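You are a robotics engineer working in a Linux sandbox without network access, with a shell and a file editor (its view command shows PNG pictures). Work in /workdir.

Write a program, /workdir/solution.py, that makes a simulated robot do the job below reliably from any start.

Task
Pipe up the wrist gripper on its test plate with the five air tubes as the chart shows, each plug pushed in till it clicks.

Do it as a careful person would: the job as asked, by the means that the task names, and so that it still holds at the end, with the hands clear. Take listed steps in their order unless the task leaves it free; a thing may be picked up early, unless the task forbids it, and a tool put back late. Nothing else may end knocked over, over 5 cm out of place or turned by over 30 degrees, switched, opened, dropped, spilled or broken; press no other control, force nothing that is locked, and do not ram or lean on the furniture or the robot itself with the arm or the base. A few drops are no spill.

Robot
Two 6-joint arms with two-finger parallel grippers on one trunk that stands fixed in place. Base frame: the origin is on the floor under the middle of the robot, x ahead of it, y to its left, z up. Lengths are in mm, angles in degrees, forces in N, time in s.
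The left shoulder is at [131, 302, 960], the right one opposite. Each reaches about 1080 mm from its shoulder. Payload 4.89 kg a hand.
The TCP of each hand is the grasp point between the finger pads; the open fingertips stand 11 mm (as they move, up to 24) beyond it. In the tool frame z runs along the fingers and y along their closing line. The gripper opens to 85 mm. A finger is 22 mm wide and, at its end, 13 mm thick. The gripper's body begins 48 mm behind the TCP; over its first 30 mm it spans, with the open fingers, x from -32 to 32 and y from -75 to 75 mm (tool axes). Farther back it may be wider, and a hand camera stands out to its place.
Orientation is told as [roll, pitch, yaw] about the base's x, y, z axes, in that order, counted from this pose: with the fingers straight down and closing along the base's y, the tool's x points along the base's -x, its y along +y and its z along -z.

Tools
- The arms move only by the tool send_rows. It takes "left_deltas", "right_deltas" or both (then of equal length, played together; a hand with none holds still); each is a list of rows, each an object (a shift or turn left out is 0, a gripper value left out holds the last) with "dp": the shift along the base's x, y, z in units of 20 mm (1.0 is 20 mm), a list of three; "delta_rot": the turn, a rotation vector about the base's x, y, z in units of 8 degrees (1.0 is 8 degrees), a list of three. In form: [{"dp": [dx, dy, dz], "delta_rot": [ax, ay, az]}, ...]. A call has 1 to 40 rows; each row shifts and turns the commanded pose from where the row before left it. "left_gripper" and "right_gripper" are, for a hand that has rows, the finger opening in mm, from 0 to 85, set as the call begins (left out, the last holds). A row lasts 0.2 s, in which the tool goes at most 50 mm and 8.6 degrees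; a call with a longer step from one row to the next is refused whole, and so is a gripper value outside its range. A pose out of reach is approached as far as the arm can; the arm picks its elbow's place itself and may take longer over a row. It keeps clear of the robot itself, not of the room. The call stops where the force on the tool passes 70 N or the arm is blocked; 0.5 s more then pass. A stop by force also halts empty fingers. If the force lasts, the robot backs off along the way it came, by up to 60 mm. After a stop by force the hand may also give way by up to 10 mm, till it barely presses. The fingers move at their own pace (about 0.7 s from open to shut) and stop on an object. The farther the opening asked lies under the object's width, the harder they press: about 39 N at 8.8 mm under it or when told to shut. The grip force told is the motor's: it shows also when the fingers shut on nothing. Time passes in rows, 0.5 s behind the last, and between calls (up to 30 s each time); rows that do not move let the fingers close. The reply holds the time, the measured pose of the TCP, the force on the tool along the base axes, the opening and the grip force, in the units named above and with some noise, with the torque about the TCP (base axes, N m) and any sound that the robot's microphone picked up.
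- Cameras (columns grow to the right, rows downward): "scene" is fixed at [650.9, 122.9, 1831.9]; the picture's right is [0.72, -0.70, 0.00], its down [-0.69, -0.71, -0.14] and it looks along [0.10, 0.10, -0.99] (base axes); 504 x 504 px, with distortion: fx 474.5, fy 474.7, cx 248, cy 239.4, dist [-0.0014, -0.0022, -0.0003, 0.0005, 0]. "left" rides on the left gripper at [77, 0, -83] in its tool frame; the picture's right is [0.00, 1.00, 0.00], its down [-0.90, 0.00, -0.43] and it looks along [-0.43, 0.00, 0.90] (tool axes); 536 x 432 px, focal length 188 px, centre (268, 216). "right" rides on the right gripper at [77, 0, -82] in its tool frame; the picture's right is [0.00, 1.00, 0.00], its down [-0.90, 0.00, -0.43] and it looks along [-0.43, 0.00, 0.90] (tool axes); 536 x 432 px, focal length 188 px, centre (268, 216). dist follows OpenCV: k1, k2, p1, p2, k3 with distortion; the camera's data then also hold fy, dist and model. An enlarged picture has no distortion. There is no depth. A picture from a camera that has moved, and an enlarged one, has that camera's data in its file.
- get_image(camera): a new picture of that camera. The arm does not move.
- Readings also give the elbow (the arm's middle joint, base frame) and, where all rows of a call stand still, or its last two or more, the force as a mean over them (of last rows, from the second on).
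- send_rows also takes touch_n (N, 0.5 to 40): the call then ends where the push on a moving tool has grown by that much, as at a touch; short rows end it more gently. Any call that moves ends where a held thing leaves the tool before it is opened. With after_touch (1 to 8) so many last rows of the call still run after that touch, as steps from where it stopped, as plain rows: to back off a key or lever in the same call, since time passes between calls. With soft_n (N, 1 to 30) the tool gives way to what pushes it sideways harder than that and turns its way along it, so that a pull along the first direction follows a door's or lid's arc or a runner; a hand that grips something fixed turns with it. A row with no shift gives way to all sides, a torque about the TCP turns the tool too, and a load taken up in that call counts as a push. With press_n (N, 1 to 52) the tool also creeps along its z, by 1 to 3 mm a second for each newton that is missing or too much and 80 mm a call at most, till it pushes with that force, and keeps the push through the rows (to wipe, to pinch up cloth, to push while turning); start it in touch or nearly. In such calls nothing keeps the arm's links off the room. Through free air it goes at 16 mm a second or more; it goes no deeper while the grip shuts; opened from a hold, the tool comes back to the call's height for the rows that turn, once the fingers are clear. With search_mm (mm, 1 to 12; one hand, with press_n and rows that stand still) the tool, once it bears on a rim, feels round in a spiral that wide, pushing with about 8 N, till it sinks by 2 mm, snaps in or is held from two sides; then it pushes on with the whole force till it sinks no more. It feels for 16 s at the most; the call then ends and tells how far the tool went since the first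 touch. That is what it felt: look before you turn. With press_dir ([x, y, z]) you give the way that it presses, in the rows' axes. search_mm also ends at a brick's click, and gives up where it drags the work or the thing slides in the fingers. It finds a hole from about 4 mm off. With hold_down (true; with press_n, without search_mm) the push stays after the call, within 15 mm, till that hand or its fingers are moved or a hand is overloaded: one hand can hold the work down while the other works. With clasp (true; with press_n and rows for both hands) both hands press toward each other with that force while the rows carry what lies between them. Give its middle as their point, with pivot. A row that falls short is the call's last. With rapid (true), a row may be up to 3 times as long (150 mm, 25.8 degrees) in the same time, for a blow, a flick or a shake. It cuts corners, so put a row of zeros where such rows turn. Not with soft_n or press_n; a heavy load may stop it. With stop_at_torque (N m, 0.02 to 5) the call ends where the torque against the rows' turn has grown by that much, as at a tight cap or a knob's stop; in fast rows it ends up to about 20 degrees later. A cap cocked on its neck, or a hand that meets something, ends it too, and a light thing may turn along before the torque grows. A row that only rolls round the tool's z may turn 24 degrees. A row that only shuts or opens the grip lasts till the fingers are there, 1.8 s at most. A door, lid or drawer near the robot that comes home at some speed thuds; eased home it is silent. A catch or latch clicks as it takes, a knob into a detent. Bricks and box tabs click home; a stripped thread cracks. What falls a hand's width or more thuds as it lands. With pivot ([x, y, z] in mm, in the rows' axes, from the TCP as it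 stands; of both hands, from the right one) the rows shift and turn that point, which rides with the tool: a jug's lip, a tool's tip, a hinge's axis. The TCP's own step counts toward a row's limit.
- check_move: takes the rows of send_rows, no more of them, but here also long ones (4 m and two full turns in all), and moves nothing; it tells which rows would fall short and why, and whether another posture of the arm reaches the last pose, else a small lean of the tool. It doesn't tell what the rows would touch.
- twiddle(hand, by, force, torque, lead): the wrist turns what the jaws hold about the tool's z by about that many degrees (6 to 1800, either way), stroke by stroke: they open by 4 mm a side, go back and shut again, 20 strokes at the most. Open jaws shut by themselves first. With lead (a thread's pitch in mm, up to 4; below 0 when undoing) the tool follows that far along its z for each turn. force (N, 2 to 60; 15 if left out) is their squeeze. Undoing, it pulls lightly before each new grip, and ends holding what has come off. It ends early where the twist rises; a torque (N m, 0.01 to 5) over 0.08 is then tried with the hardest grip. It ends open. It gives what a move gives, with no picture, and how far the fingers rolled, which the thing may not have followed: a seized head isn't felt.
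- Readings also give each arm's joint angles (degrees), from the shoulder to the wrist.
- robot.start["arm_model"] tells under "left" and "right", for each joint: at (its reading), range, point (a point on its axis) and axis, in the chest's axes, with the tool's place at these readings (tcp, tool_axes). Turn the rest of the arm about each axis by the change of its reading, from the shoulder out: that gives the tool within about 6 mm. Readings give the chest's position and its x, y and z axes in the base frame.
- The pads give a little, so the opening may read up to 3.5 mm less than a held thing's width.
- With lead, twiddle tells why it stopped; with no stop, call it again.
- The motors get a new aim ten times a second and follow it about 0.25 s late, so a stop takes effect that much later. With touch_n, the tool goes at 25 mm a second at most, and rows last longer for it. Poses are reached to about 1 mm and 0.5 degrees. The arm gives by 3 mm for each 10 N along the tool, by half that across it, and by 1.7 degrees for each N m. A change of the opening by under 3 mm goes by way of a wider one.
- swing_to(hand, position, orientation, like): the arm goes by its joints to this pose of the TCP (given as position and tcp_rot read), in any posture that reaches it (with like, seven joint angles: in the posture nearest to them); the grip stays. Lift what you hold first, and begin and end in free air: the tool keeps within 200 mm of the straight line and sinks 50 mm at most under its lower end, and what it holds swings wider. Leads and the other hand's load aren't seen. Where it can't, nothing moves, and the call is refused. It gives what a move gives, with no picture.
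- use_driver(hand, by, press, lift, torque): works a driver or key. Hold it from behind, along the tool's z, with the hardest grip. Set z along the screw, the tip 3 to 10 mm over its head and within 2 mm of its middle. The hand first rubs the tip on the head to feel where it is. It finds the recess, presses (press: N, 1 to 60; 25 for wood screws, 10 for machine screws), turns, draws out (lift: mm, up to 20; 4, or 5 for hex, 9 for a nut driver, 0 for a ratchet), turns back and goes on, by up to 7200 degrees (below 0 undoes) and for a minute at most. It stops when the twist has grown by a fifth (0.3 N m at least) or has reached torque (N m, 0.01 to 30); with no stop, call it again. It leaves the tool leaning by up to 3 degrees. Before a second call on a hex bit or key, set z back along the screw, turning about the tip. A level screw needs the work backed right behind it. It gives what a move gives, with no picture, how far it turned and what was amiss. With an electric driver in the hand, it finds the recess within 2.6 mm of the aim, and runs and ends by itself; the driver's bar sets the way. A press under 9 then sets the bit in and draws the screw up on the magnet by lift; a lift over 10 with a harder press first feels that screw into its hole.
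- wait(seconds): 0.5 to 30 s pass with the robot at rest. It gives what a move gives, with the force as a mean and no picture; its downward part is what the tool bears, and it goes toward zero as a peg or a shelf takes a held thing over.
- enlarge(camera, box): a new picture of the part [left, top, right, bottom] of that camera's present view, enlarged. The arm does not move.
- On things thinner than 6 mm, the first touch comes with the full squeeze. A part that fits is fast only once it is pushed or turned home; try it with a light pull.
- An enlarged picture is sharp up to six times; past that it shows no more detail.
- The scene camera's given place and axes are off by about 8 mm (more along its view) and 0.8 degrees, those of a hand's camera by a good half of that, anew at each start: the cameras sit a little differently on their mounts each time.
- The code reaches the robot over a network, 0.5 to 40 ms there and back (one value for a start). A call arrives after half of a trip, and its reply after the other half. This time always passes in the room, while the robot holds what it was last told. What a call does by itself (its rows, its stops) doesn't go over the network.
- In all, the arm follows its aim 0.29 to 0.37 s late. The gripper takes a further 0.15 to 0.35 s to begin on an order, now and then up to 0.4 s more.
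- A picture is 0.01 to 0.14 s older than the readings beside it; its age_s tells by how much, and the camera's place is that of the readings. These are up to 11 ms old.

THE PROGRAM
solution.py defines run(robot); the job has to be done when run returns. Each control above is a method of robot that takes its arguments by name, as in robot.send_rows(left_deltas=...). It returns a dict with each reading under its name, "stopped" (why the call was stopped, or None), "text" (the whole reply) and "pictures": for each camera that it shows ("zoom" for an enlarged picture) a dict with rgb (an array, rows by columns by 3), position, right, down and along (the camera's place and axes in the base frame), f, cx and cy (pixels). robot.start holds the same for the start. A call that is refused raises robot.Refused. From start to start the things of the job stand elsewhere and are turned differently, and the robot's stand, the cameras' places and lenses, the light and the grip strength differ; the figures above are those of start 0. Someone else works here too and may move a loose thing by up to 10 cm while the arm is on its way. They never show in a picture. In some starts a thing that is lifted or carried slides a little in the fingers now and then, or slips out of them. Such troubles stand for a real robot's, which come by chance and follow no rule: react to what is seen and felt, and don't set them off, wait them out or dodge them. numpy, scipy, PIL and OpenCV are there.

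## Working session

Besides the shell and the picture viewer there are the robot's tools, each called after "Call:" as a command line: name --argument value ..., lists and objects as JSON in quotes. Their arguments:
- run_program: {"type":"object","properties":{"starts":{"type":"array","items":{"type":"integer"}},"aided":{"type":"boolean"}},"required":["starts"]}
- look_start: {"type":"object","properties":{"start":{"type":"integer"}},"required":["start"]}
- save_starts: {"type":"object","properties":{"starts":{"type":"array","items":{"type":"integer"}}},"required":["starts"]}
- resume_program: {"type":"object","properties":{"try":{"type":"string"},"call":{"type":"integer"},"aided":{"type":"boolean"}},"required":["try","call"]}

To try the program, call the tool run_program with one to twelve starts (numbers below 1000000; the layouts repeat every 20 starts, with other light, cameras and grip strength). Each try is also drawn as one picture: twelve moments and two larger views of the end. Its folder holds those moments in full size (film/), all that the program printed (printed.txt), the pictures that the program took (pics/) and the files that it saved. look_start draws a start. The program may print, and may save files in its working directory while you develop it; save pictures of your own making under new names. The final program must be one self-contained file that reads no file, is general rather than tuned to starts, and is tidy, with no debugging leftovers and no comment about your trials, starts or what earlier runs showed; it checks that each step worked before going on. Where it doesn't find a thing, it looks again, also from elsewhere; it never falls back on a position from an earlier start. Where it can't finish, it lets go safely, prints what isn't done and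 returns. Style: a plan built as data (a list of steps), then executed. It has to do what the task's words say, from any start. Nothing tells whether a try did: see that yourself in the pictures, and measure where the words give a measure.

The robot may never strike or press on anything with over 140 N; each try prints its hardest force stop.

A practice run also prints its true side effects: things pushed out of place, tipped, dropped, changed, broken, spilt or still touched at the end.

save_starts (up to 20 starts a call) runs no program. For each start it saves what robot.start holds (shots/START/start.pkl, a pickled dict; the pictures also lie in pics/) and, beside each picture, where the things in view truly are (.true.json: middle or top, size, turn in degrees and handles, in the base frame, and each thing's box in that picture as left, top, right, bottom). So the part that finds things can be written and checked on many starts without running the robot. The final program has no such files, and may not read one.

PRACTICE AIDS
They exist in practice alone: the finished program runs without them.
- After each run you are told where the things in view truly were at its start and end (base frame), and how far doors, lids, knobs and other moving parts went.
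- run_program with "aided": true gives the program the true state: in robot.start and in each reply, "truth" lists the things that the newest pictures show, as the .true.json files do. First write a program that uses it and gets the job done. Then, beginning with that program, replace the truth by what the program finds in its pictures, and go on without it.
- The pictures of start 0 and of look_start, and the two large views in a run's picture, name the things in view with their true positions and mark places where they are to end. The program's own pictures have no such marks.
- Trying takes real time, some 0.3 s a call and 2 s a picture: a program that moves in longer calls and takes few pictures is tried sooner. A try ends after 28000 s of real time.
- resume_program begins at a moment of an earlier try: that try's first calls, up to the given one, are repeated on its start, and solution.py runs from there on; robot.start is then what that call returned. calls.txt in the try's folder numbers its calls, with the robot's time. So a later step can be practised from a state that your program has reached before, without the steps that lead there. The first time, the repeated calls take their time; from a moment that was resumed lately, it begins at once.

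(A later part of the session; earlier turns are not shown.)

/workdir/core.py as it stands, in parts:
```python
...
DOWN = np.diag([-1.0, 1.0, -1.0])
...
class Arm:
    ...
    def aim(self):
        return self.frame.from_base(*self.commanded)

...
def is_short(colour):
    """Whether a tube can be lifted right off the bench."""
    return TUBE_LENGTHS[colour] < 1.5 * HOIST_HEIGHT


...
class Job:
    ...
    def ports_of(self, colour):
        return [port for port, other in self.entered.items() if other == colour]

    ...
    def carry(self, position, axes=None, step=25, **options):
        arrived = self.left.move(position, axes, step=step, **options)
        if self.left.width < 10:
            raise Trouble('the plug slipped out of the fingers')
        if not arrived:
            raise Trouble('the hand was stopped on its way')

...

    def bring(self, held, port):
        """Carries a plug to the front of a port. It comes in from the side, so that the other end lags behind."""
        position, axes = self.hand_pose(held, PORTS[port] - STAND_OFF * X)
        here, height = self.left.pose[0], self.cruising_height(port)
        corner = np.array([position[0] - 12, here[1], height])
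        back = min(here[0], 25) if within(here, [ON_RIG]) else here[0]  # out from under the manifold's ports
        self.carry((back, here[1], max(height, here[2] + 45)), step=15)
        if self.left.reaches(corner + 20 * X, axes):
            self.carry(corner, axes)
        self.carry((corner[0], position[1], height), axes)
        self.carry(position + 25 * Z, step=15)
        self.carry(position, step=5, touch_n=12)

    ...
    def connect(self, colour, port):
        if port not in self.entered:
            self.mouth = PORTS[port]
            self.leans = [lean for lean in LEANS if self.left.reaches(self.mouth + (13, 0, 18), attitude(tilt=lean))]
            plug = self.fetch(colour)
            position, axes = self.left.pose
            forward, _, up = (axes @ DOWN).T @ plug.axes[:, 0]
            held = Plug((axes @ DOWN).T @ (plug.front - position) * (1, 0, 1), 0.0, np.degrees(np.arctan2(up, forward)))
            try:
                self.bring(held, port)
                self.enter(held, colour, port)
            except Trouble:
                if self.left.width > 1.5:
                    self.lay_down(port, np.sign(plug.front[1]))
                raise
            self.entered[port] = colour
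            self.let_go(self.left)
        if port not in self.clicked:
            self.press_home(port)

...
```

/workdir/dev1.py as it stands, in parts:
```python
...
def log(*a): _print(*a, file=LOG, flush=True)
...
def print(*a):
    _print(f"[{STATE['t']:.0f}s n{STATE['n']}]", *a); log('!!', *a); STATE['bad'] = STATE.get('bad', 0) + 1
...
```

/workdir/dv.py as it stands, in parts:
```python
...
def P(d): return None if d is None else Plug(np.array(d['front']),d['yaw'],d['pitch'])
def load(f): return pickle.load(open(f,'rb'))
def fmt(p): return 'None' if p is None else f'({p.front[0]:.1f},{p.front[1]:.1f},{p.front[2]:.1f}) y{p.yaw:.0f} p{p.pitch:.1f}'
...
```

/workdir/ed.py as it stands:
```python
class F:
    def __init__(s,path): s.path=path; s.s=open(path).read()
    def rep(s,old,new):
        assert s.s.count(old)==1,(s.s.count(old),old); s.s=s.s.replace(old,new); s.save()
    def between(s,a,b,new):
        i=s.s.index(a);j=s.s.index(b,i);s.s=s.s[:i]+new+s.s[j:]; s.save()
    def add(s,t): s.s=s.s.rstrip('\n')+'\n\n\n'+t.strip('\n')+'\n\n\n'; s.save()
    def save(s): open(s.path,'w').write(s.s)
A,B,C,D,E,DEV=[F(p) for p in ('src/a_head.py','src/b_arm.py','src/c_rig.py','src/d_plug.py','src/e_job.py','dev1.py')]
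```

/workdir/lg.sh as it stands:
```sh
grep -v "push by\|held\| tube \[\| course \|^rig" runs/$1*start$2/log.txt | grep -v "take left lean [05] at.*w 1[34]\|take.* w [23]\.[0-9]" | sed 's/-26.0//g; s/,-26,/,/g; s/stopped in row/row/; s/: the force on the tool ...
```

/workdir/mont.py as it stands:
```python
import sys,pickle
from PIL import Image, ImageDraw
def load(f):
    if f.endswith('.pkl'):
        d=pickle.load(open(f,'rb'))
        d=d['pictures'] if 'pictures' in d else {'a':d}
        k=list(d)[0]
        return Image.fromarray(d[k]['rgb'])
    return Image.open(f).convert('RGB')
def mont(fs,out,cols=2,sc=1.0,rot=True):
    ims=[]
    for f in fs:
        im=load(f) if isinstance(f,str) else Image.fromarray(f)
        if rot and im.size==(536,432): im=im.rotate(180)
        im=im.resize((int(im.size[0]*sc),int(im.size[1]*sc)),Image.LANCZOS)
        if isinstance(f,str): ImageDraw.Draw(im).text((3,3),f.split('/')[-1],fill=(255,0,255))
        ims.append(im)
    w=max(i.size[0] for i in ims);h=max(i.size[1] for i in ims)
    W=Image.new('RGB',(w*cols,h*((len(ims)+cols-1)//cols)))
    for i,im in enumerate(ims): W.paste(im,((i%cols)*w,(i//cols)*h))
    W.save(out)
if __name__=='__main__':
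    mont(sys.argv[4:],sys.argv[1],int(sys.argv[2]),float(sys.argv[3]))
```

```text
[845s n71] REACH left [109.4 442.  260. ] [ 94.3 409.9 258.4]
[866s n73] REACH left [117.8 375.7 260. ] [102.9 350.2 260. ]
[906s n77] REACH left [155.9 361.2 260. ] [108.5 310.3 257.4]
[907s n77] REACH left [155.9 361.2 164. ] [118.2 323.  234.9]
[946s n81] REACH left [165.5 380.9 260. ] [106.7 314.1 259.2]
[947s n81] REACH left [165.5 380.9 164. ] [113.2 322.3 244.2]
[986s n85] REACH left [218.5 359.2 260. ] [109.9 284.5 258.3]
[987s n85] REACH left [218.5 359.2 164. ] [113.9 288.4 252.6]
[989s n85] REACH left [161.6 378.2  84. ] [146.4 356.7 125.5]
[1026s n89] REACH left [146.2 306.  260. ] [109.8 282.4 256.5]
[1027s n89] REACH left [146.2 306.  164. ] [133.1 298.2 194.6]
[1046s n91] REACH left [197.7 388.9 260. ] [106.5 300.8 260.7]
[1047s n91] REACH left [197.7 388.9 164. ] [110.5 306.7 253.6]
done 8

start 164: the program ran to its end; ended at 1037 s after 693 calls; force stops 0; side effects: blue tube b is still touched; picture: runs/036_start164/film.png
truly, at the start (base frame, mm): blue air tube middle [914.0, 458.0, 743.0]; blue tube plug middle [999.0, 488.0, 747.0], turned -83.0 degrees; blue tube plug middle [1004.0, 450.0, 747.0], turned -83.0 degrees; red air tube middle [639.0, 481.0, 742.0]; red tube plug middle [763.0, 463.0, 747.0], turned -107.0 degrees; red tube plug middle [752.0, 427.0, 747.0], turned -107.0 degrees; yellow air tube middle [822.0, 394.0, 743.0]; yellow tube plug middle [941.0, 433.0, 747.0], turned -80.0 degrees; yellow tube plug middle [948.0, 396.0, 747.0], turned -80.0 degrees; green air tube middle [858.0, -49.0, 743.0]; green tube plug middle [981.0, -5.0, 747.0], turned -79.0 degrees; green tube plug middle [988.0, -42.0, 747.0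], turned -79.0 degrees; black air tube middle [749.0, -108.0, 743.0]; black tube plug middle [884.0, -105.0, 747.0], turned -97.0 degrees; black tube plug middle [880.0, -143.0, 747.0], turned -97.0 degrees; white element middle [725.0, -265.0, 776.0], turned -90.0 degrees
truly, at the end (base frame, mm): blue air tube middle [822.0, 565.0, 744.0]; blue tube plug middle [907.0, 618.0, 747.0], turned -73.0 degrees; blue tube plug middle [903.0, 564.0, 751.0], turned -62.0 degrees; red air tube middle [753.0, 206.0, 777.0]; red tube plug middle [892.0, 190.0, 840.0], turned -90.0 degrees; red tube plug middle [808.0, 134.0, 773.0], turned -90.0 degrees; yellow air tube middle [748.0, 156.0, 774.0]; yellow tube plug middle [892.0, 152.0, 840.0], turned -90.0 degrees; yellow tube plug middle [808.0, 92.0, 773.0], turned -90.0 degrees; green air tube middle [744.0, 130.0, 776.0]; green tube plug middle [808.0, 226.0, 773.0], turned -90.0 degrees; green tube plug middle [892.0, 114.0, 840.0], turned -90.0 degrees; black air tube middle [739.0, 143.0, 776.0]; black tube plug middle [808.0, 268.0, 773.0], turned -90.0 degrees; black tube plug middle [892.0, 76.0, 840.0], turned -90.0 degrees; knurled collet nut middle [832.0, 704.0, 753.0], turned 180.0 degrees
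[569s n41] REACH left [144.2 434.2 260. ] [101.7 345.6 264.4]
[570s n41] REACH left [144.2 434.2 164. ] [109.9 368.3 238.6]
[630s n47] REACH left [159.5 330.8 260. ] [109.  290.7 258.6]
[631s n47] REACH left [159.5 330.8 164. ] [119.3 300.5 234.7]
[710s n55] REACH left [121.8 360.2 260. ] [105.9 337.1 259.3]
[728s n57] REACH left [154.5 368.4 260. ] [107.7 315.2 257.5]
[729s n57] REACH left [154.5 368.4 164. ] [116.8 328.1 234.4]
[750s n59] REACH left [119.9 397.5 260. ] [102.4 361.8 258.5]
[770s n61] REACH left [144.7 308.1 260. ] [108.6 282.5 258.6]
[790s n63] REACH left [169.1 393.3 260. ] [106.5 321.6 261.2]
[791s n63] REACH left [169.1 393.3 164. ] [113.7 332.  245.8]
[808s n65] REACH left [183.5 369.9 260. ] [107.9 300.9 259.6]
[809s n65] REACH left [183.5 369.9 164. ] [111.1 305.  252.5]
[888s n73] REACH left [200.9 338.2 260. ] [109.2 280.1 259.3]
[889s n73] REACH left [200.9 338.2 164. ] [113.2 283.7 253.2]
[967s n81] REACH left [134.4 369.3 260. ] [106.5 330.9 257.2]
[1030s n87] REACH left [115.1 441.2 260. ] [ 96.7 394.9 260. ]
done 8

start 165: the program ran to its end; ended at 1048 s after 713 calls; force stops 0; side effects: blue tube b is still touched; picture: runs/036_start165/film.png
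truly, at the start (base frame, mm): blue air tube middle [798.0, 549.0, 743.0]; blue tube plug middle [888.0, 561.0, 747.0], turned -95.0 degrees; blue tube plug middle [885.0, 523.0, 747.0], turned -95.0 degrees; red air tube middle [834.0, 392.0, 743.0]; red tube plug middle [959.0, 405.0, 747.0], turned -93.0 degrees; red tube plug middle [957.0, 367.0, 747.0], turned -93.0 degrees; yellow air tube middle [699.0, 327.0, 743.0]; yellow tube plug middle [808.0, 390.0, 747.0], turned -67.0 degrees; yellow tube plug middle [821.0, 355.0, 747.0], turned -69.0 degrees; green air tube middle [665.0, 33.0, 743.0]; green tube plug middle [794.0, 14.0, 747.0], turned -107.0 degrees; green tube plug middle [783.0, -22.0, 747.0], turned -107.0 degrees; black air tube middle [877.0, -166.0, 743.0]; black tube plug middle [994.0, -97.0, 747.0], turned -68.0 degrees; black tube plug middle [1009.0, -133.0, 747.0], turned -68.0 degrees; knurled collet nut middle [680.0, 704.0, 753.0], turned 180.0 degrees
truly, at the end (base frame, mm): blue air tube middle [757.0, 509.0, 743.0]; blue tube plug middle [836.0, 588.0, 747.0], turned -59.0 degrees; blue tube plug middle [835.0, 471.0, 763.0], turned -79.0 degrees; red air tube middle [753.0, 207.0, 778.0]; red tube plug middle [892.0, 190.0, 840.0], turned -90.0 degrees; red tube plug middle [808.0, 134.0, 773.0], turned -90.0 degrees; yellow air tube middle [746.0, 156.0, 775.0]; yellow tube plug middle [892.0, 152.0, 840.0], turned -90.0 degrees; yellow tube plug middle [808.0, 92.0, 773.0], turned -90.0 degrees; green air tube middle [745.0, 130.0, 777.0]; green tube plug middle [808.0, 226.0, 773.0], turned -90.0 degrees; green tube plug middle [892.0, 114.0, 840.0], turned -90.0 degrees; black air tube middle [738.0, 144.0, 776.0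]; black tube plug middle [808.0, 268.0, 773.0], turned -90.0 degrees; black tube plug middle [892.0, 76.0, 840.0], turned -90.0 degrees; knurled collet nut middle [832.0, 704.0, 753.0], turned -180.0 degrees
[638s n48] REACH left [179.8 310.  260. ] [109.9 267.6 258.3]
[639s n48] REACH left [179.8 310.  164. ] [116.7 274.  244.5]
[656s n50] REACH left [106.5 398.1 260. ] [ 98.1 378.1 259.9]
[715s n56] REACH left [166.  435.4 260. ] [103.2 344.2 260.9]
[716s n56] REACH left [166.  435.4 164. ] [108.9 354.7 247.3]
[754s n60] REACH left [161.4 440.6 260. ] [103.6 343.  259.1]
[755s n60] REACH left [161.4 440.6 164. ] [108.5 355.1 246.8]
[852s n70] REACH left [180.9 404.  260. ] [108.1 319.5 258.2]
[853s n70] REACH left [180.9 404.  164. ] [110.7 324.8 252.1]
[889s n74] REACH left [114.5 357.5 260. ] [103.2 344.3 259.7]
[927s n78] REACH left [175.3 347.6 260. ] [108.1 291.8 259.7]
[928s n78] REACH left [175.3 347.6 164. ] [112.1 295.1 251.7]
[946s n80] REACH left [185.7 442.4 260. ] [104.  331.  261.2]
[946s n80] REACH left [185.7 442.4 164. ] [107.5 336.8 254.8]
[964s n82] REACH left [147.5 323.2 260. ] [107.9 290.9 260. ]
[966s n82] REACH left [147.5 323.2 164. ] [134.  313.9 187. ]
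done 8

start 167: the program ran to its end; ended at 1148 s after 742 calls; force stops 0; side effects: blue tube b is still touched; picture: runs/036_start167/film.png
truly, at the start (base frame, mm): blue air tube middle [750.0, 544.0, 743.0]; blue tube plug middle [838.0, 564.0, 747.0], turned -89.0 degrees; blue tube plug middle [839.0, 526.0, 747.0], turned -89.0 degrees; red air tube middle [861.0, 418.0, 743.0]; red tube plug middle [970.0, 394.0, 747.0], turned -88.0 degrees; red tube plug middle [971.0, 356.0, 747.0], turned -88.0 degrees; yellow air tube middle [761.0, 387.0, 743.0]; yellow tube plug middle [886.0, 390.0, 747.0], turned -97.0 degrees; yellow tube plug middle [882.0, 352.0, 747.0], turned -97.0 degrees; green air tube middle [827.0, -34.0, 743.0]; green tube plug middle [953.0, 0.0, 747.0], turned -83.0 degrees; green tube plug middle [958.0, -38.0, 747.0], turned -83.0 degrees; black air tube middle [755.0, -195.0, 743.0]; black tube plug middle [861.0, -114.0, 747.0], turned -54.0 degrees; black tube plug middle [883.0, -145.0, 747.0], turned -54.0 degrees; white element middle [725.0, -265.0, 776.0], turned -90.0 degrees
truly, at the end (base frame, mm): blue air tube middle [885.0, 565.0, 743.0]; blue tube plug middle [966.0, 638.0, 747.0], turned -61.0 degrees; blue tube plug middle [965.0, 496.0, 757.0], turned -112.0 degrees; red air tube middle [775.0, 233.0, 782.0]; red tube plug middle [892.0, 190.0, 840.0], turned -90.0 degrees; red tube plug middle [808.0, 134.0, 773.0], turned -90.0 degrees; yellow air tube middle [752.0, 163.0, 774.0]; yellow tube plug middle [892.0, 152.0, 840.0], turned -90.0 degrees; yellow tube plug middle [808.0, 92.0, 773.0], turned -90.0 degrees; green air tube middle [743.0, 131.0, 776.0]; green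 tube plug middle [808.0, 226.0, 773.0], turned -90.0 degrees; green tube plug middle [892.0, 114.0, 840.0], turned -90.0 degrees; black air tube middle [738.0, 147.0, 776.0]; black tube plug middle [808.0, 268.0, 773.0], turned -90.0 degrees; black tube plug middle [892.0, 76.0, 840.0], turned -90.0 degrees; knurled collet nut middle [756.0, 704.0, 753.0], turned 180.0 degrees
[465s n34] Taking the black tube: the tube is no longer there.
[682s n51] REACH left [114.1 371.1 260. ] [104.4 344.5 260.4]
[702s n53] REACH left [182.  388.2 260. ] [106.1 304.4 261.2]
[703s n53] REACH left [182.  388.2 164. ] [110.  309.4 254.7]
[721s n55] REACH left [199.1 388.6 260. ] [108.3 305.1 257.3]
[722s n55] REACH left [199.1 388.6 164. ] [112.4 309.7 250.8]
[742s n57] REACH left [171.3 352.9 260. ] [108.5 298.1 259.6]
[743s n57] REACH left [171.3 352.9 164. ] [115.1 305.7 245.8]
[763s n59] REACH left [152.3 456.4 260. ] [102.6 362.6 256.3]
[764s n59] REACH left [152.3 456.4 164. ] [107.3 374.4 245. ]
[783s n61] REACH left [134.2 367.  260. ] [105.2 331.3 259. ]
[801s n63] REACH left [182.6 295.5 260. ] [108.  261.1 260. ]
[802s n63] REACH left [182.6 295.5 164. ] [112.5 263.8 253.4]
[821s n65] REACH left [152.8 334.5 260. ] [107.5 294.7 259.8]
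[822s n65] REACH left [152.8 334.5 164. ] [121.1 307.2 227.1]
[841s n67] REACH left [212.4 413.8 260. ] [106.7 305.8 259.7]
[842s n67] REACH left [212.4 413.8 164. ] [110.2 311.6 253.4]
[844s n67] REACH left [152.7 419.7  84. ] [139.1 385.1 137. ]
[862s n69] REACH left [116.3 319.  260. ] [106.7 312.2 259.5]
[981s n81] REACH left [164.  417.5 260. ] [105.9 335.9 257. ]
[982s n81] REACH left [164.  417.5 164. ] [109.4 341.1 248.9]
[1002s n83] REACH left [117.  372.8 260. ] [103.3 350.2 257.2]
[1022s n85] REACH left [190.4 421.7 260. ] [105.4 317.4 259.9]
[1023s n85] REACH left [190.4 421.7 164. ] [108.4 323.9 254.2]
[1041s n87] REACH left [166.6 332.8 260. ] [108.9 289.  258.8]
[1042s n87] REACH left [166.6 332.8 164. ] [116.1 297.1 241.7]
[1121s n95] REACH left [190.1 368.  260. ] [107.  293.6 258.7]
[1121s n95] REACH left [190.1 368.  164. ] [110.6 298.  252.5]
[1141s n97] REACH left [213.6 326.9 260. ] [108.8 272.1 258.9]
[1142s n97] REACH left [213.6 326.9 164. ] [113.5 275.4 252.1]
[1144s n97] REACH left [160.1 354.1  84. ] [148.4 334.4 126.8]
done 8

start 169: the program ran to its end; ended at 916 s after 629 calls; force stops 0; side effects: blue tube b is still touched; picture: runs/036_start169/film.png
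truly, at the start (base frame, mm): blue air tube middle [886.0, 549.0, 743.0]; blue tube plug middle [976.0, 534.0, 747.0], turned -111.0 degrees; blue tube plug middle [962.0, 499.0, 747.0], turned -111.0 degrees; red air tube middle [746.0, 460.0, 743.0]; red tube plug middle [871.0, 471.0, 747.0], turned -94.0 degrees; red tube plug middle [868.0, 433.0, 747.0], turned -94.0 degrees; yellow air tube middle [674.0, 319.0, 743.0]; yellow tube plug middle [774.0, 395.0, 747.0], turned -61.0 degrees; yellow tube plug middle [792.0, 362.0, 747.0], turned -61.0 degrees; green air tube middle [664.0, -35.0, 744.0]; green tube plug middle [791.0, -5.0, 747.0], turned -85.0 degrees; green tube plug middle [794.0, -42.0, 747.0], turned -85.0 degrees; black air tube middle [814.0, -49.0, 743.0]; black tube plug middle [949.0, -35.0, 747.0], turned -92.0 degrees; black tube plug middle [948.0, -73.0, 747.0], turned -92.0 degrees; knurled collet nut middle [680.0, 704.0, 753.0], turned 180.0 degrees
truly, at the end (base frame, mm): blue air tube middle [748.0, 650.0, 744.0]; blue tube plug middle [857.0, 675.0, 747.0], turned -88.0 degrees; blue tube plug middle [802.0, 579.0, 752.0], turned -103.0 degrees; red air tube middle [754.0, 208.0, 777.0]; red tube plug middle [892.0, 190.0, 840.0], turned -90.0 degrees; red tube plug middle [808.0, 134.0, 773.0], turned -90.0 degrees; yellow air tube middle [755.0, 168.0, 775.0]; yellow tube plug middle [892.0, 152.0, 840.0], turned -90.0 degrees; yellow tube plug middle [808.0, 92.0, 773.0], turned -90.0 degrees; green air tube middle [745.0, 131.0, 776.0]; green tube plug middle [808.0, 226.0, 773.0], turned -90.0 degrees; green tube plug middle [892.0, 114.0, 840.0], turned -90.0 degrees; black air tube middle [739.0, 143.0, 775.0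]; black tube plug middle [808.0, 268.0, 773.0], turned -90.0 degrees; black tube plug middle [892.0, 76.0, 840.0], turned -90.0 degrees; knurled collet nut middle [832.0, 704.0, 753.0], turned 180.0 degrees
[480s n34] REACH left [117.8 410.7 260. ] [100.4 367.4 260.7]
[518s n38] REACH left [119.2 333.  260. ] [105.6 314.2 260.6]
[557s n42] REACH left [211.8 327.4 260. ] [107.1 272.2 260.7]
[558s n42] REACH left [211.8 327.4 164. ] [111.4 276.2 253.6]
[574s n44] REACH left [145.3 335.8 260. ] [109.3 299.3 256. ]
[576s n44] REACH left [145.3 335.8 164. ] [128.5 319.6 201.1]
[594s n46] REACH left [148.1 422.4 260. ] [102.6 349.4 261.5]
[595s n46] REACH left [148.1 422.4 164. ] [112.4 369.3 231.3]
[614s n48] REACH left [115.4 379.4 260. ] [102.4 353.3 258.5]
[672s n54] REACH left [161.4 376.3 260. ] [106.1 312.1 259.9]
[673s n54] REACH left [161.4 376.3 164. ] [112.5 322.1 246. ]
[712s n58] REACH left [180.4 449.  260. ] [103.8 332.2 261.3]
[713s n58] REACH left [180.4 449.  164. ] [107.4 338.4 255.2]
[792s n66] REACH left [143.1 291.8 260. ] [108.5 273.  258.2]
[809s n68] REACH left [170.8 434.7 260. ] [103.1 331.2 260.1]
[810s n68] REACH left [170.8 434.7 164. ] [107.1 338.7 253.1]
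[830s n70] REACH left [105.7 417.5 260. ] [ 94.8 401.5 258.7]
[870s n74] REACH left [196.6 425.7 260. ] [105.5 315.9 260.7]
[871s n74] REACH left [196.6 425.7 164. ] [108.9 322.  255.4]
[889s n76] REACH left [141.  365.3 260. ] [105.2 317.2 260. ]
[890s n76] REACH left [141.  365.3 164. ] [127.9 348.9 194.3]
done 8

start 170: the program ran to its end; ended at 1171 s after 764 calls; force stops 0; side effects: blue tube b is still touched; picture: runs/036_start170/film.png
truly, at the start (base frame, mm): blue air tube middle [692.0, 520.0, 743.0]; blue tube plug middle [779.0, 543.0, 747.0], turned -87.0 degrees; blue tube plug middle [781.0, 505.0, 747.0], turned -87.0 degrees; red air tube middle [769.0, 451.0, 743.0]; red tube plug middle [892.0, 480.0, 747.0], turned -86.0 degrees; red tube plug middle [895.0, 442.0, 747.0], turned -86.0 degrees; yellow air tube middle [882.0, 350.0, 743.0]; yellow tube plug middle [1001.0, 362.0, 747.0], turned -81.0 degrees; yellow tube plug middle [1007.0, 324.0, 747.0], turned -81.0 degrees; green air tube middle [643.0, 162.0, 743.0]; green tube plug middle [766.0, 117.0, 747.0], turned -118.0 degrees; green tube plug middle [748.0, 84.0, 747.0], turned -118.0 degrees; black air tube middle [838.0, -42.0, 743.0]; black tube plug middle [973.0, -58.0, 747.0], turned -105.0 degrees; black tube plug middle [964.0, -95.0, 747.0], turned -105.0 degrees; star knob middle [745.0, -380.0, 887.0], turned -90.0 degrees
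truly, at the end (base frame, mm): blue air tube middle [766.0, 500.0, 744.0]; blue tube plug middle [816.0, 598.0, 747.0], turned -41.0 degrees; blue tube plug middle [860.0, 492.0, 750.0], turned -61.0 degrees; red air tube middle [754.0, 208.0, 777.0]; red tube plug middle [892.0, 190.0, 840.0], turned -90.0 degrees; red tube plug middle [808.0, 134.0, 773.0], turned -90.0 degrees; yellow air tube middle [773.0, 188.0, 774.0]; yellow tube plug middle [892.0, 152.0, 840.0], turned -90.0 degrees; yellow tube plug middle [808.0, 92.0, 773.0], turned -90.0 degrees; green air tube middle [744.0, 130.0, 776.0]; green tube plug middle [808.0, 226.0, 773.0], turned -90.0 degrees; green tube plug middle [892.0, 114.0, 840.0], turned -90.0 degrees; black air tube middle [738.0, 144.0, 776.0]; black tube plug middle [808.0, 268.0, 773.0], turned -90.0 degrees; black tube plug middle [892.0, 76.0, 840.0], turned -90.0 degrees; knurled collet nut middle [832.0, 704.0, 753.0], turned 180.0 degrees
[299s n19] Taking the yellow tube: the fingers met something on the way down.
[701s n53] REACH left [140.  387.5 260. ] [105.1 332.7 258.7]
[702s n53] REACH left [140.  387.5 164. ] [126.1 369.2 194.7]
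[781s n61] REACH left [194.8 402.3 260. ] [106.8 309.5 260.1]
[782s n61] REACH left [194.8 402.3 164. ] [112.2 314.8 253.1]
[802s n63] REACH left [128.9 399.7 260. ] [102.6 359.3 257.3]
[863s n69] REACH left [204.2 339.4 260. ] [110.3 280.5 258.7]
[864s n69] REACH left [204.2 339.4 164. ] [115.4 284.2 251.8]
[884s n71] REACH left [186.9 331.5 260. ] [109.5 279.3 260.7]
[885s n71] REACH left [186.9 331.5 164. ] [113.4 284.  253. ]
[1005s n83] REACH left [137.8 415.7 260. ] [104.3 353.9 258.5]
[1007s n83] REACH left [137.8 415.7 164. ] [114.9 374.7 226.7]
[1046s n87] REACH left [144.4 394.3 260. ] [105.6 340.8 258.4]
[1048s n87] REACH left [144.4 394.3 164. ] [116.8 358.7 227.1]
[1064s n89] REACH left [144.2 321.  260. ] [108.8 293.3 258.2]
[1066s n89] REACH left [144.2 321.  164. ] [134.8 313.6 187.7]
[1085s n91] REACH left [116.9 371.5 260. ] [103.5 352.2 259.4]
[1106s n93] REACH left [125.1 311.9 260. ] [108.8 299.8 260. ]
[1126s n95] REACH left [164.2 353.6 260. ] [109.1 299.8 259.1]
[1127s n95] REACH left [164.2 353.6 164. ] [115.6 307.6 244.9]
done 8

start 171: the program ran to its end; ended at 1321 s after 839 calls; force stops 0; side effects: blue tube b is still touched; picture: runs/036_start171/film.png
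truly, at the start (base frame, mm): blue air tube middle [882.0, 504.0, 743.0]; blue tube plug middle [965.0, 532.0, 747.0], turned -76.0 degrees; blue tube plug middle [974.0, 495.0, 747.0], turned -76.0 degrees; red air tube middle [776.0, 456.0, 743.0]; red tube plug middle [901.0, 478.0, 747.0], turned -89.0 degrees; red tube plug middle [900.0, 440.0, 747.0], turned -92.0 degrees; yellow air tube middle [832.0, 428.0, 744.0]; yellow tube plug middle [954.0, 401.0, 747.0], turned -111.0 degrees; yellow tube plug middle [939.0, 361.0, 747.0], turned -116.0 degrees; green air tube middle [668.0, -58.0, 743.0]; green tube plug middle [774.0, 18.0, 747.0], turned -63.0 degrees; green tube plug middle [791.0, -16.0, 747.0], turned -63.0 degrees; black air tube middle [796.0, -44.0, 743.0]; black tube plug middle [928.0, -23.0, 747.0], turned -88.0 degrees; black tube plug middle [929.0, -61.0, 747.0], turned -88.0 degrees; white element middle [725.0, -265.0, 776.0], turned -90.0 degrees
truly, at the end (base frame, mm): blue air tube middle [826.0, 526.0, 743.0]; blue tube plug middle [922.0, 568.0, 747.0], turned -74.0 degrees; blue tube plug middle [899.0, 479.0, 760.0], turned -84.0 degrees; red air tube middle [752.0, 201.0, 790.0]; red tube plug middle [808.0, 134.0, 773.0], turned -90.0 degrees; red tube plug middle [892.0, 190.0, 840.0], turned -90.0 degrees; yellow air tube middle [760.0, 177.0, 778.0]; yellow tube plug middle [892.0, 152.0, 840.0], turned -90.0 degrees; yellow tube plug middle [808.0, 92.0, 773.0], turned -91.0 degrees; green air tube middle [738.0, 149.0, 778.0]; green tube plug middle [808.0, 226.0, 773.0], turned -90.0 degrees; green tube plug middle [892.0, 114.0, 840.0], turned -90.0 degrees; black air tube middle [736.0, 143.0, 775.0];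 black tube plug middle [808.0, 268.0, 773.0], turned -90.0 degrees; black tube plug middle [892.0, 76.0, 840.0], turned -90.0 degrees; knurled collet nut middle [908.0, 704.0, 753.0], turned 180.0 degrees
[115s n8] Taking the yellow tube: the fingers met something on the way down.
[894s n80] REACH left [180.6 417.5 260. ] [106.8 317.9 258. ]
[894s n80] REACH left [180.6 417.5 164. ] [109.8 325.  251.7]
[912s n82] REACH left [193.4 324.5 260. ] [109.1 277.5 260.2]
[913s n82] REACH left [193.4 324.5 164. ] [113.  280.7 252.5]
[953s n86] REACH left [129.8 294.1 260. ] [109.  278.3 260.6]
[1013s n92] REACH left [100.1 406.8 260. ] [ 95.3 398.8 259.2]
[1034s n94] REACH left [140.3 336.6 260. ] [108.7 306.9 257.9]
[1036s n94] REACH left [140.3 336.6 164. ] [134.4 331.5 179.4]
[1054s n96] REACH left [178. 301. 260.] [110.4 269.2 257.9]
[1054s n96] REACH left [178. 301. 164.] [114.1 271.1 251.5]
[1134s n104] REACH left [117.  398.5 260. ] [101.  367.  259.6]
[1152s n106] REACH left [200.  389.8 260. ] [107.4 299.8 260.6]
[1153s n106] REACH left [200.  389.8 164. ] [111.2 304.9 254.2]
[1173s n108] REACH left [148.9 371.5 260. ] [106.2 321.  258.6]
[1174s n108] REACH left [148.9 371.5 164. ] [115.3 333.7 235.1]
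[1215s n112] REACH left [122.1 393.6 260. ] [102.8 356.8 257.2]
[1314s n122] REACH left [130.3 346.3 260. ] [106.1 317.2 259.7]
done 8

start 172: the program ran to its end; ended at 1054 s after 680 calls; force stops 0; side effects: blue tube b is still touched; picture: runs/036_start172/film.png
truly, at the start (base frame, mm): blue air tube middle [929.0, 464.0, 743.0]; blue tube plug middle [1019.0, 467.0, 747.0], turned -100.0 degrees; blue tube plug middle [1013.0, 430.0, 747.0], turned -100.0 degrees; red air tube middle [675.0, 527.0, 743.0]; red tube plug middle [787.0, 470.0, 747.0], turned -126.0 degrees; red tube plug middle [765.0, 439.0, 747.0], turned -126.0 degrees; yellow air tube middle [778.0, 408.0, 743.0]; yellow tube plug middle [904.0, 425.0, 747.0], turned -96.0 degrees; yellow tube plug middle [900.0, 387.0, 747.0], turned -96.0 degrees; green air tube middle [649.0, -15.0, 743.0]; green tube plug middle [754.0, 62.0, 747.0], turned -62.0 degrees; green tube plug middle [772.0, 29.0, 747.0], turned -62.0 degrees; black air tube middle [831.0, -23.0, 743.0]; black tube plug middle [967.0, -44.0, 747.0], turned -121.0 degrees; black tube plug middle [947.0, -76.0, 747.0], turned -121.0 degrees; knurled collet nut middle [680.0, 704.0, 753.0], turned 180.0 degrees
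truly, at the end (base frame, mm): blue air tube middle [699.0, 571.0, 744.0]; blue tube plug middle [789.0, 642.0, 747.0], turned -64.0 degrees; blue tube plug middle [775.0, 508.0, 751.0], turned -93.0 degrees; red air tube middle [754.0, 208.0, 777.0]; red tube plug middle [892.0, 190.0, 840.0], turned -90.0 degrees; red tube plug middle [808.0, 134.0, 773.0], turned -90.0 degrees; yellow air tube middle [752.0, 162.0, 776.0]; yellow tube plug middle [892.0, 152.0, 840.0], turned -90.0 degrees; yellow tube plug middle [808.0, 92.0, 773.0], turned -90.0 degrees; green air tube middle [744.0, 130.0, 777.0]; green tube plug middle [808.0, 226.0, 773.0], turned -90.0 degrees; green tube plug middle [892.0, 114.0, 840.0], turned -90.0 degrees; black air tube middle [740.0, 136.0, 776.0]; black tube plug middle [808.0, 268.0, 773.0], turned -90.0 degrees; black tube plug middle [892.0, 76.0, 840.0], turned -90.0 degrees; knurled collet nut middle [756.0, 704.0, 753.0], turned -180.0 degrees
[572s n38] REACH left [157.  437.8 260. ] [104.  345.8 257.8]
[573s n38] REACH left [157.  437.8 164. ] [109.4 356.3 245. ]
[591s n40] REACH left [183.8 407.4 260. ] [105.9 317.2 259.4]
[592s n40] REACH left [183.8 407.4 164. ] [109.8 322.5 253. ]
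[655s n46] REACH left [132.1 394.3 260. ] [103.7 349.4 256.5]
[657s n46] REACH left [132.1 394.3 164. ] [127.3 389.9 172.8]
[674s n48] REACH left [165.5 311.4 260. ] [109.2 276.3 259.3]
[675s n48] REACH left [165.5 311.4 164. ] [116.4 281.8 243.1]
[715s n52] REACH left [121.8 370.9 260. ] [103.7 344.3 258.7]
[735s n54] REACH left [184.8 318.8 260. ] [108.1 272.6 260.3]
[736s n54] REACH left [184.8 318.8 164. ] [112.9 277.  252.7]
[776s n58] REACH left [112.1 392.8 260. ] [ 99.3 366.7 258.9]
[818s n62] REACH left [208.3 380.3 260. ] [108.4 294.9 259.4]
[819s n62] REACH left [208.3 380.3 164. ] [112.2 300.1 253.7]
[838s n64] REACH left [195.3 431.7 260. ] [106.1 322.3 258. ]
[838s n64] REACH left [195.3 431.7 164. ] [109.4 328.7 253.5]
[859s n66] REACH left [141.4 373.9 260. ] [104.9 327.8 258.6]
[861s n66] REACH left [141.4 373.9 164. ] [122.  350.9 211.5]
[881s n68] REACH left [ 95.9 418.4 260. ] [ 92.4 410.1 258.7]
[903s n70] REACH left [108.6 341.6 260. ] [103.9 337.8 259.5]
[943s n74] REACH left [147.9 312.7 260. ] [108.9 284.9 258.8]
[945s n74] REACH left [147.9 312.7 164. ] [132.7 302.5 195.2]
[965s n76] REACH left [125.1 371.9 260. ] [103.4 340.8 258.8]
[1005s n80] REACH left [202.2 369.  260. ] [107.6 293.5 258.5]
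[1006s n80] REACH left [202.2 369.  164. ] [112.3 298.1 253. ]
done 8

start 173: the program ran to its end; ended at 1496 s after 959 calls; force stops 0; side effects: blue tube a is still touched; picture: runs/036_start173/film.png
truly, at the start (base frame, mm): blue air tube middle [705.0, 525.0, 745.0]; blue tube plug middle [788.0, 558.0, 747.0], turned -80.0 degrees; blue tube plug middle [798.0, 519.0, 747.0], turned -83.0 degrees; red air tube middle [796.0, 512.0, 743.0]; red tube plug middle [916.0, 476.0, 747.0], turned -116.0 degrees; red tube plug middle [900.0, 441.0, 747.0], turned -116.0 degrees; yellow air tube middle [635.0, 281.0, 742.0]; yellow tube plug middle [757.0, 313.0, 747.0], turned -84.0 degrees; yellow tube plug middle [761.0, 275.0, 747.0], turned -84.0 degrees; green air tube middle [872.0, -36.0, 743.0]; green tube plug middle [999.0, -9.0, 747.0], turned -90.0 degrees; green tube plug middle [1002.0, -47.0, 747.0], turned -86.0 degrees; black air tube middle [803.0, -46.0, 744.0]; black tube plug middle [936.0, -73.0, 747.0], turned -109.0 degrees; black tube plug middle [923.0, -108.0, 747.0], turned -104.0 degrees; white element middle [725.0, -265.0, 776.0], turned -90.0 degrees
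truly, at the end (base frame, mm): blue air tube middle [691.0, 537.0, 746.0]; blue tube plug middle [792.0, 521.0, 749.0], turned 115.0 degrees; blue tube plug middle [743.0, 628.0, 747.0], turned 127.0 degrees; red air tube middle [752.0, 207.0, 779.0]; red tube plug middle [892.0, 190.0, 840.0], turned -90.0 degrees; red tube plug middle [808.0, 134.0, 773.0], turned -90.0 degrees; yellow air tube middle [754.0, 167.0, 775.0]; yellow tube plug middle [892.0, 152.0, 840.0], turned -90.0 degrees; yellow tube plug middle [808.0, 92.0, 773.0], turned -90.0 degrees; green air tube middle [744.0, 132.0, 775.0]; green tube plug middle [808.0, 226.0, 773.0], turned -90.0 degrees; green tube plug middle [892.0, 114.0, 840.0], turned -90.0 degrees; black air tube middle [744.0, 141.0, 784.0]; black tube plug middle [808.0, 268.0, 773.0], turned 90.0 degrees; black tube plug middle [892.0, 76.0, 840.0], turned -90.0 degrees; knurled collet nut middle [756.0, 704.0, 753.0], turned -180.0 degrees
[373s n27] Taking the green tube: the hand does not get at the plug.
[677s n53] Taking the black tube: the hand does not get at the plug.
[687s n55] Taking the black tube: the hand does not get at the plug.
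[710s n58] Taking the black tube: the fingers met something on the way down.
[751s n63] Taking the black tube: the hand does not get at the plug.
[1043s n87] REACH left [211.8 334.8 260. ] [106.2 269.8 266.1]
[1044s n87] REACH left [211.8 334.8 164. ] [110.4 272.6 259.2]
[1065s n89] REACH left [103.3 409.6 260. ] [ 94.5 397.3 259.6]
[1144s n97] REACH left [207.8 316.7 260. ] [108.6 264.6 260. ]
[1145s n97] REACH left [207.8 316.7 164. ] [112.5 267.5 254.1]
[1186s n101] REACH left [202.1 362.2 260. ] [109.6 291.  254.9]
[1187s n101] REACH left [202.1 362.2 164. ] [111.5 293.6 251.8]
[1248s n107] REACH left [185.5 339.2 260. ] [107.3 285.8 261.5]
[1249s n107] REACH left [185.5 339.2 164. ] [111.7 288.8 254.5]
[1367s n119] REACH left [204.7 395.5 260. ] [107.7 297.3 256.9]
[1368s n119] REACH left [204.7 395.5 164. ] [111.6 303.1 252.5]
[1388s n121] REACH left [139.1 355.3 260. ] [104.5 318.6 259.1]
[1390s n121] REACH left [139.1 355.3 164. ] [124.8 339.4 203.4]
[1429s n125] REACH left [131.1 346.8 260. ] [105.8 315.3 261.4]
[1447s n127] REACH left [212.1 334.7 260. ] [107.5 273.7 258.9]
[1448s n127] REACH left [212.1 334.7 164. ] [110.  275.9 256.2]
done 8
```

```bash
cd /workdir; cat > z2.py <<'EOF'
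import glob,re,sys,numpy as np,collections
R=collections.defaultdict(list)
for f in sorted(glob.glob(f'runs/{sys.argv[1]}*/log.txt')):
    s=f.split('start')[1][:3];row=[]
    for l in open(f):
        if l.startswith('TRIAL'):
            a,b=l.split('->');k=int(a.split()[1])
            m=re.findall(r'\((-?\d+),(-?\d+),(-?\d+),y(-?\d+)\)',b);h=re.findall(r'hand \((-?\d+),(-?\d+),y(-?\d+)\)',a)[0]
            i=re.findall(r'\((-?\d+),(-?\d+),(-?\d+),y(-?\d+)\)',a)
            if not m: row.append('?');continue
            x,y,z,w=map(int,m[0]);w=(w+90)%180-90 if y>0 else w
            R[k].append((s,x,y,z,w,h,i[:1],b.split()[0]));row.append('.' if y>=200 else 'U' if x>60 else 'x')
    print(s,''.join(row))
for k in sorted(R):
    a=np.array([r[1:5] for r in R[k]]);print(k,len(a),'median',np.median(a,0),'y<200:',(a[:,1]<200).sum(),'y pct',np.percentile(a[:,1],[10,50,90]),'x',np.percentile(a[:,0],[10,90]))
    for r in R[k]:
        if r[2]<200 and len(sys.argv)>2: print('    ',r[0],r[7],r[1:5],'hand',','.join(r[5]),'loose',r[6] and ','.join(r[6][0]))
EOF
python3 z2.py 036 v
```

```text
160 ........................
161 ........................
162 ........................
163 ........................
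164 ........................
165 ........................
167 ........................
169 ........................
170 ........................
171 ........................
172 ........................
173 ........................
0 72 median [ -9. 242. -26.  68.] y<200: 0 y pct [229.3 242.  252.9] x [-24.9  10. ]
1 72 median [ -8. 241. -26.  67.] y<200: 0 y pct [233.  241.  249.9] x [-24.   10.9]
2 72 median [-26.  259.5 -26.   74. ] y<200: 0 y pct [248.1 259.5 269.8] x [-51.   -4.1]
3 72 median [ -7.5 250.  -26.   63. ] y<200: 0 y pct [240.  250.  261.9] x [-21.7   9. ]
```

```bash
cd /workdir && for d in runs/036*; do grep TRIAL $d/log.txt | head -3 | sed 's/TRIAL //; s/ w .*//; s/,-26,/,/g; s/hand //' | tr '\n' '|' | cut -c1-200; echo; done; cat > z3.py <<'EOF'
from dv import *
for s in ('035_start149','035_start150','034_start143','032_start123','035_start148','035_start147','035_start146'):
    for f in sorted(glob.glob(f'runs/{s}/*_held.pkl')):
        d=load(f)
        if d['colour']=='blue' and 'AIR' not in d['entered']: print(f[5:],[fmt(P(p)) for p in d['truth']['blue']])
EOF
python3 z3.py; grep -n "" runs/035_start150/calls.txt | sed -n '440,466p' | cut -c1-150
```

```text
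0 (-2,330,y1) 43 (10,369,y4) p0 -> 44 (14,229,y61) p-17|1 (-12,322,y-21) 45 (59,400,y-13) p0 -> 46 (-13,241,y66) p0|2 (12,291,y30) 47 (-67,425,y68) p0 -> 48 (-38,263,y77) p0|

3 (29,282,y-17) 35 (51,329,y-8) p0 -> 36 (2,228,y59) p-2|0 (131,363,y30) 37 (146,404,y14) p0 -> 38 (-25,239,y70) p0|1 (26,341,y-2) 39 (65,436,y10) p0 -> 40 (-15,235,y66) p0|

0 (-44,323,y18) 38 (-42,364,y20) p0 -> 39 (-13,220,y69) p-5|1 (60,271,y-16) 40 (111,309,y-22) p0 -> 41 (6,232,y57) p0|2 (49,303,y6) 42 (68,415,y24) p0 -> 43 (-21,253,y71) p0|

2 (130,260,y-28) 44 (161,286,y-28) p0 -> 45 (21,252,y60) p0|3 (7,378,y-27) 46 (79,454,y-11) p0 -> 47 (-8,242,y63) p0|0 (65,315,y24) 48 (39,432,y46) p0 -> 49 (-25,241,y73) p0|

3 (-33,268,y-2) 40 (-22,348,y15) p0 -> 41 (-16,239,-27,y70) p-3|0 (86,392,y3) 42 (114,394,y-25) p0 -> 43 (-19,250,y72) p0|1 (-28,325,y-8) 44 (18,447,y16) p0 -> 45 (-24,246,y72) p0|

0 (61,344,y-4) 43 (80,380,y-5) p0 -> 44 (-4,217,y63) p-5|1 (-38,366,y3) 45 (-14,475,y21) p0 -> 46 (-22,237,y71) p0|2 (-10,391,y-12) 47 (39,494,y9) p0 -> 48 (-29,258,y77) p0|

1 (16,347,y-0) 50 (30,384,y1) p0 -> 51 (-4,224,y70) p-8|2 (59,328,y4) 52 (88,448,y19) p0 -> 53 (-53,260,y86) p0|3 (129,339,y11) 54 (134,453,y27) p0 -> 55 (-12,263,y62) p0|

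1 (139,321,y-21) 31 (168,351,y-21) p0 -> 32 (15,234,y57) p0|2 (-11,299,y-4) 33 (10,435,y28) p0 -> 34 (-33,260,y79) p0|3 (83,350,y27) 35 (99,393,y11) p0 -> 36 (-7,253,y63) p0|

1 (-41,324,y3) 52 (-28,364,y3) p0 -> 53 (-25,234,y72) p-3|2 (69,384,y-29) 54 (127,414,y-33) p0 -> 55 (-25,258,y72) p0|3 (-10,279,y15) 56 (-8,385,y30) p0 -> 57 (-18,248,y68) p0|

0 (-22,326,y21) 75 (-27,367,y22) p0 -> 76 (8,236,y68) p-8|1 (-14,378,y4) 77 (14,484,y21) p0 -> 78 (-6,248,y70) p0|2 (11,338,y7) 79 (43,423,y15) p0 -> 80 (-22,264,y81) p0|

2 (-20,221,y-12) 37 (7,278,y-2) p0 -> 38 (-10,242,y65) p0|3 (98,402,y1) 39 (119,403,y-30) p0 -> 40 (-14,246,y64) p0|0 (116,387,y-16) 41 (149,394,y-36) p0 -> 42 (-26,250,y76) p0|

2 (-19,249,y-21) 84 (-50,378,y-159) p0 -> 85 (-46,231,y-102) p0|3 (-26,274,y6) 86 (-34,373,y-166) p0 -> 87 (-31,230,y-115) p0|0 (143,318,y-18) 88 (151,404,y174) p0 -> 89 (-24,225,y-113) p0|

035_start149/054_held.pkl ['(15.3,233.3,-26.3) y62 p-17.0', '(64.5,104.4,69.0) y-0 p0.0']
035_start150/049_held.pkl ['(5.3,236.5,-26.4) y66 p-17.0', '(64.2,105.5,67.9) y-0 p0.0']
034_start143/097_held.pkl ['(18.2,230.8,-26.2) y58 p-17.0', '(61.2,108.3,67.2) y-0 p0.0']
032_start123/046_held.pkl ['(15.1,232.8,-26.0) y60 p-17.0', '(62.6,110.3,69.3) y0 p0.0']
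035_start148/062_held.pkl ['(48.3,108.2,68.9) y-180 p0.0', '(18.3,159.0,-24.2) y82 p-31.0']
035_start147/054_held.pkl ['(-4.2,225.6,-25.8) y67 p-6.0', '(62.0,104.4,67.0) y0 p0.0']
035_start146/044_held.pkl ['(-6.3,220.4,-25.3) y62 p-4.0', '(64.1,105.5,67.2) y0 p0.0']
440:440 694.7 s send_rows
441:441 694.7 s enlarge
442:442 696.0 s send_rows
443:443 697.5 s send_rows
444:444 698.5 s send_rows
445:445 700.4 s send_rows
446:446 701.6 s send_rows
447:447 702.9 s send_rows
448:448 704.1 s send_rows
449:449 706.2 s send_rows
450:450 708.6 s send_rows
451:451 710.0 s send_rows
452:452 712.5 s send_rows
453:453 713.3 s send_rows
454:454 715.2 s send_rows
455:455 715.2 s enlarge
456:456 716.4 s send_rows
457:457 717.4 s send_rows
458:458 718.5 s send_rows
459:459 719.5 s send_rows
460:460 720.6 s send_rows
461:461 723.8 s send_rows
462:462 726.6 s send_rows
463:463 727.7 s send_rows
464:464 730.2 s send_rows
465:465 731.4 s send_rows
466:466 732.3 s send_rows
```

```bash
cd /workdir && cat > p7.py <<'EOF'
from ed import *
E.rep("""    def bring(self, held, port):
""","""    def stretch(self):
        \"\"\"Lets a short tube hang from the held plug and lays it out again. That opens its bend, so that the other
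        plug will stay out on the bench and not swing in against the rig.\"\"\"
        self.carry(self.left.aim[0] + 45 * Z, step=15)
        for place in ((40, 330, 260), (40, 330, 170), (-20, 330, 90), (-20, 290, 20)):
            self.carry(place, DOWN, step=20, rest=2)

    def bring(self, held, port):
""")
E.rep("""            try:
                self.bring(held, port)
""","""            try:
                if is_short(colour) and not self.ports_of(colour):
                    self.stretch()
                self.bring(held, port)
""")
EOF
python3 p7.py; sed -n '/^yellow B/,/^green/p' runs/036_start160/log.txt | cut -c1-150 | head -24; echo; sh lg.sh 036 173 130 | sed -n '/^green LEFT/,/^red A/p' | head -70
```

```text
yellow B t 139.3 call 89
   7 over (-29,167,-26,y45,s1.17) | true (-30,168,-26,y48)
   8 over (-28,168,-26,y45,s1.15) | true (-30,168,-26,y48)
   9 close (-29.4,168.0,-26.0) y48 p0.0 | true (-29.7,168.2,-25.9) y48 p0.0 crowd 0.002
      take left lean 0 at [-39.8 156.5  -8.5] err [0.3 0.3 0.2] w 13.9 slack 4.8
   10 held (15.1,0.0,-17.7) y0 p-0.0 | est (12.9,-0.1,-19.6) y1 p18.2 0.75 | true (15.0,-0.2,-20.9) y0 p19.0 w 13.8
      STOP 176.3 call 115 stopped in row 3 (left hand): the force on the tool changed by as much as was asked; the commanded pose now li
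!! The yellow tube to B: the plug has slid too far in the fingers.
yellow B t 180.1 call 117
   11 over (-22,183,-26,y45,s1.06) | true (-23,186,-26,y52)
   12 close (-23.6,185.2,-26.0) y53 p0.0 | true (-23.1,185.6,-25.9) y52 p0.0 crowd 0.009
      take left lean 0 at [-33.  172.9  -8.5] err [0.2 0.2 0.3] w 13.9 slack 4.8
   13 held (15.2,0.0,-17.8) y0 p-0.1 | est (13.9,-0.0,-16.7) y0 p-1.4 0.89 | true (14.8,-0.2,-17.1) y0 p0.0 w 13.9
      push by 10.9 to [ 61.5 -28.1  84.5] F [-3.2 -1.4  2.3] clicks 2
      push by 8.6 to [ 70.1 -28.2  84.7] F [-26.1   0.3   2. ] clicks 3
green LEFT GRIP t 219.5 call 144

green LEFT GRIP t 243.5 call 140
 16 over (198,-228,y0,s1.07) (195,-189,y0,s1.07) | true (191,-188,y0) (194,-226,y4)
 covering ['black']
 pull 710 black left cost 441 [ -52.2 -189. -29. ] -> [-162.8 -282.9] twist -35 lift 15 plug (48,-298,y3)
 20 over (195,-189,y0,s1.07) (200,-228,y0,s1.07) | true (191,-188,y0) (194,-226,y4)
 pull 267 green left cost 51 [ -2.1 -245.4 -31. ] -> [-173. -156.6] twist -44 lift 15 plug (54,-196,y-17)
 23 over (51,-185,y-15,s1.14) (7,-244,y-15,s1.09) | true (47,-184,y-16) (7,-245,y-20)
 pull 806 green left cost 54 [-119.2 -123.7 -31. ] -> [-149.8 -122.5] twist -49 lift 15 plug (22,-200,y-12)
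 26 over (-17,-237,y-30,s0.94) | true (-11,-227,y-35) (-21,-237,y-34)
 27 close (-11.6,-227.6,) y-35 p0.0 | true (-21.4,-237.1,-25.6) y-34 p0.0 crowd 0.317
!! Taking the green tube: the hand does not get at the plug.
 28 over (-18,-236,y-30,s0.94) | true (-11,-227,y-35) (-21,-237,y-34)
 pull 776 green left cost 245 [-102.8 -152. -31. ] -> [-160. -35.8] twist -16 lift 15 plug (-76,-181,y-39)
 31 over (-89,-138,y-60,s1.11) (-97,-162,y-45,s1.02) | true (-89,-138,y-59) (-99,-162,y-50)
 32 close (-89.4,-137.2,) y-59 p0.0 | true (-89.0,-137.6,-25.6) y-59 p0.0 crowd 0.115
 STOP 428.4 call 248 row 5 (left hand)
green C t 459.2 call 266
 34 over (-79,-212,y-60,s1.10) | true (-80,-211,y-60)
 35 close (-79.8,-210.8,) y-60 p0.0 | true (-80.0,-210.6,-25.6) y-60 p0.0 crowd 0.000
black LEFT OPEN t 500.8 call 293
 37 over (9,-311,y0,s1.03) (16,-338,y-30,s0.96) | true (-8,-310,y178) (-1,-328,-23,y155)
 pull 223 black left cost 25 [-146.5 -259.9 -31. ] -> [-152.5 -121. ] twist 15 lift 15 plug (-32,-295,y-41)
 40 over (-31,-248,y-60,s0.97) (-2,-237,y-30,s0.92) | true (-19,-227,y151) (-42,-231,-24,y125)
 pull 740 black left cost 19 [-122.4 -180.6 -29. ] -> [-170.2 -295.8] twist -2 lift 15 plug (-24,-293,y-1)
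 43 over (-42,-295,y0,s1.02) (-38,-318,y-30,s1.00) | true (-57,-292,y-176) (-52,-309,-24,y156)
 pull 593 black left cost 20 [-179.3 -249.4 -31. ] -> [-154. -210.] twist 45 lift 15 plug (-6,-299,y-12)
 46 over (-12,-255,y-15,s1.02) (6,-246,y0,s0.98) | true (-11,-244,y177) (-29,-256,-24,y150)
 pull 807 black left cost 15 [-134.8 -203.6 -31. ] -> [-162.7 -156.8] twist 19 lift 15 plug (9,-249,y-10)
 49 over (-36,-208,y-30,s0.92) (-16,-185,y0,s0.83) (-73,-195,y-165,s0.80) | true (-36,-183,y-177) (-53,-199,y152)
 pull 794 black left cost 16 [-145.6 -163.4 -31. ] -> [-142.2 -263.2] twist -18 lift 15 plug (-2,-260,y11)
 52 over (-36,-298,y-15,s1.01) (-20,-285,y0,s0.93) | true (-39,-285,y-179) (-48,-299,-24,y160)
 53 close (-22.7,-284.6,) y-0 p0.0 | true (-22.9,-284.5,-25.6) y1 p0.0 crowd 0.352
!! Taking the black tube: the hand does not get at the plug.
 54 over (-35,-299,y-15,s1.00) (-26,-286,y0,s0.92) | true (-39,-285,y-179) (-48,-299,-24,y160)
 55 close (-24.1,-284.5,) y-1 p-8.0 | true (-33.4,-304.4,-24.3) y-20 p2.0 crowd 0.336
!! Taking the black tube: the hand does not get at the plug.
 56 over (-35,-298,y-15,s0.99) (-21,-286,y0,s0.95) | true (-39,-285,y-179) (-48,-299,-24,y160)
 pull 653 black left cost 22 [ -79.7 -287.2 -29. ] -> [ -38.9 -202.4] twist 5 lift 15 plug (-7,-294,y-23)
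 take left lean 0 at [ -79.9 -287.6 -8.9] err [ 0.1 -1.4 3.9] w 12.4 slack 3.5
!! Taking the black tube: the fingers met something on the way down.
 59 over (-36,-298,y-15,s1.00) (-24,-287,y0,s0.93) | true (-38,-286,y177) (-48,-301,-25,y158)
 pull 603 black left cost 158 [-146.4 -257.1 -31. ] -> [-143.4 -289.7] twist -17 lift 15 plug (-4,-288,y8)
 62 over (-39,-331,y-15,s0.93) (-24,-321,y15,s0.87) | true (-42,-322,y174) (-48,-337,-25,y158)
 63 close (-25.7,-324.1,) y-6 p0.0 | true (-25.9,-323.5,-25.6) y-6 p0.0 crowd 0.369
!! Taking the black tube: the hand does not get at the plug.
 64 over (-38,-332,y-15,s0.94) (-24,-321,y15,s0.87) | true (-42,-322,y174) (-48,-337,-25,y158)
 pull 213 black left cost 15 [-160.1 -279.4 -31. ] -> [-114.4 -156.5] twist 6 lift 15 plug (-7,-279,y-34)
 67 over (-25,-273,y-60,s1.00) (9,-247,y-15,s0.92) | true (-11,-240,y156) (-36,-254,y125)
 68 close (2.9,-247.2,) y-25 p0.0 | true (3.3,-246.9,-25.6) y-24 p0.0 crowd 0.085
black D t 832.7 call 508
 70 over (-22,-226,y-45,s0.91) | true (-26,-224,y-50)
 71 close (-25.9,-223.8,) y-49 p0.0 | true (-25.9,-223.8,-25.6) y-50 p0.0 crowd 0.000
red A t 874.0 call 536
```

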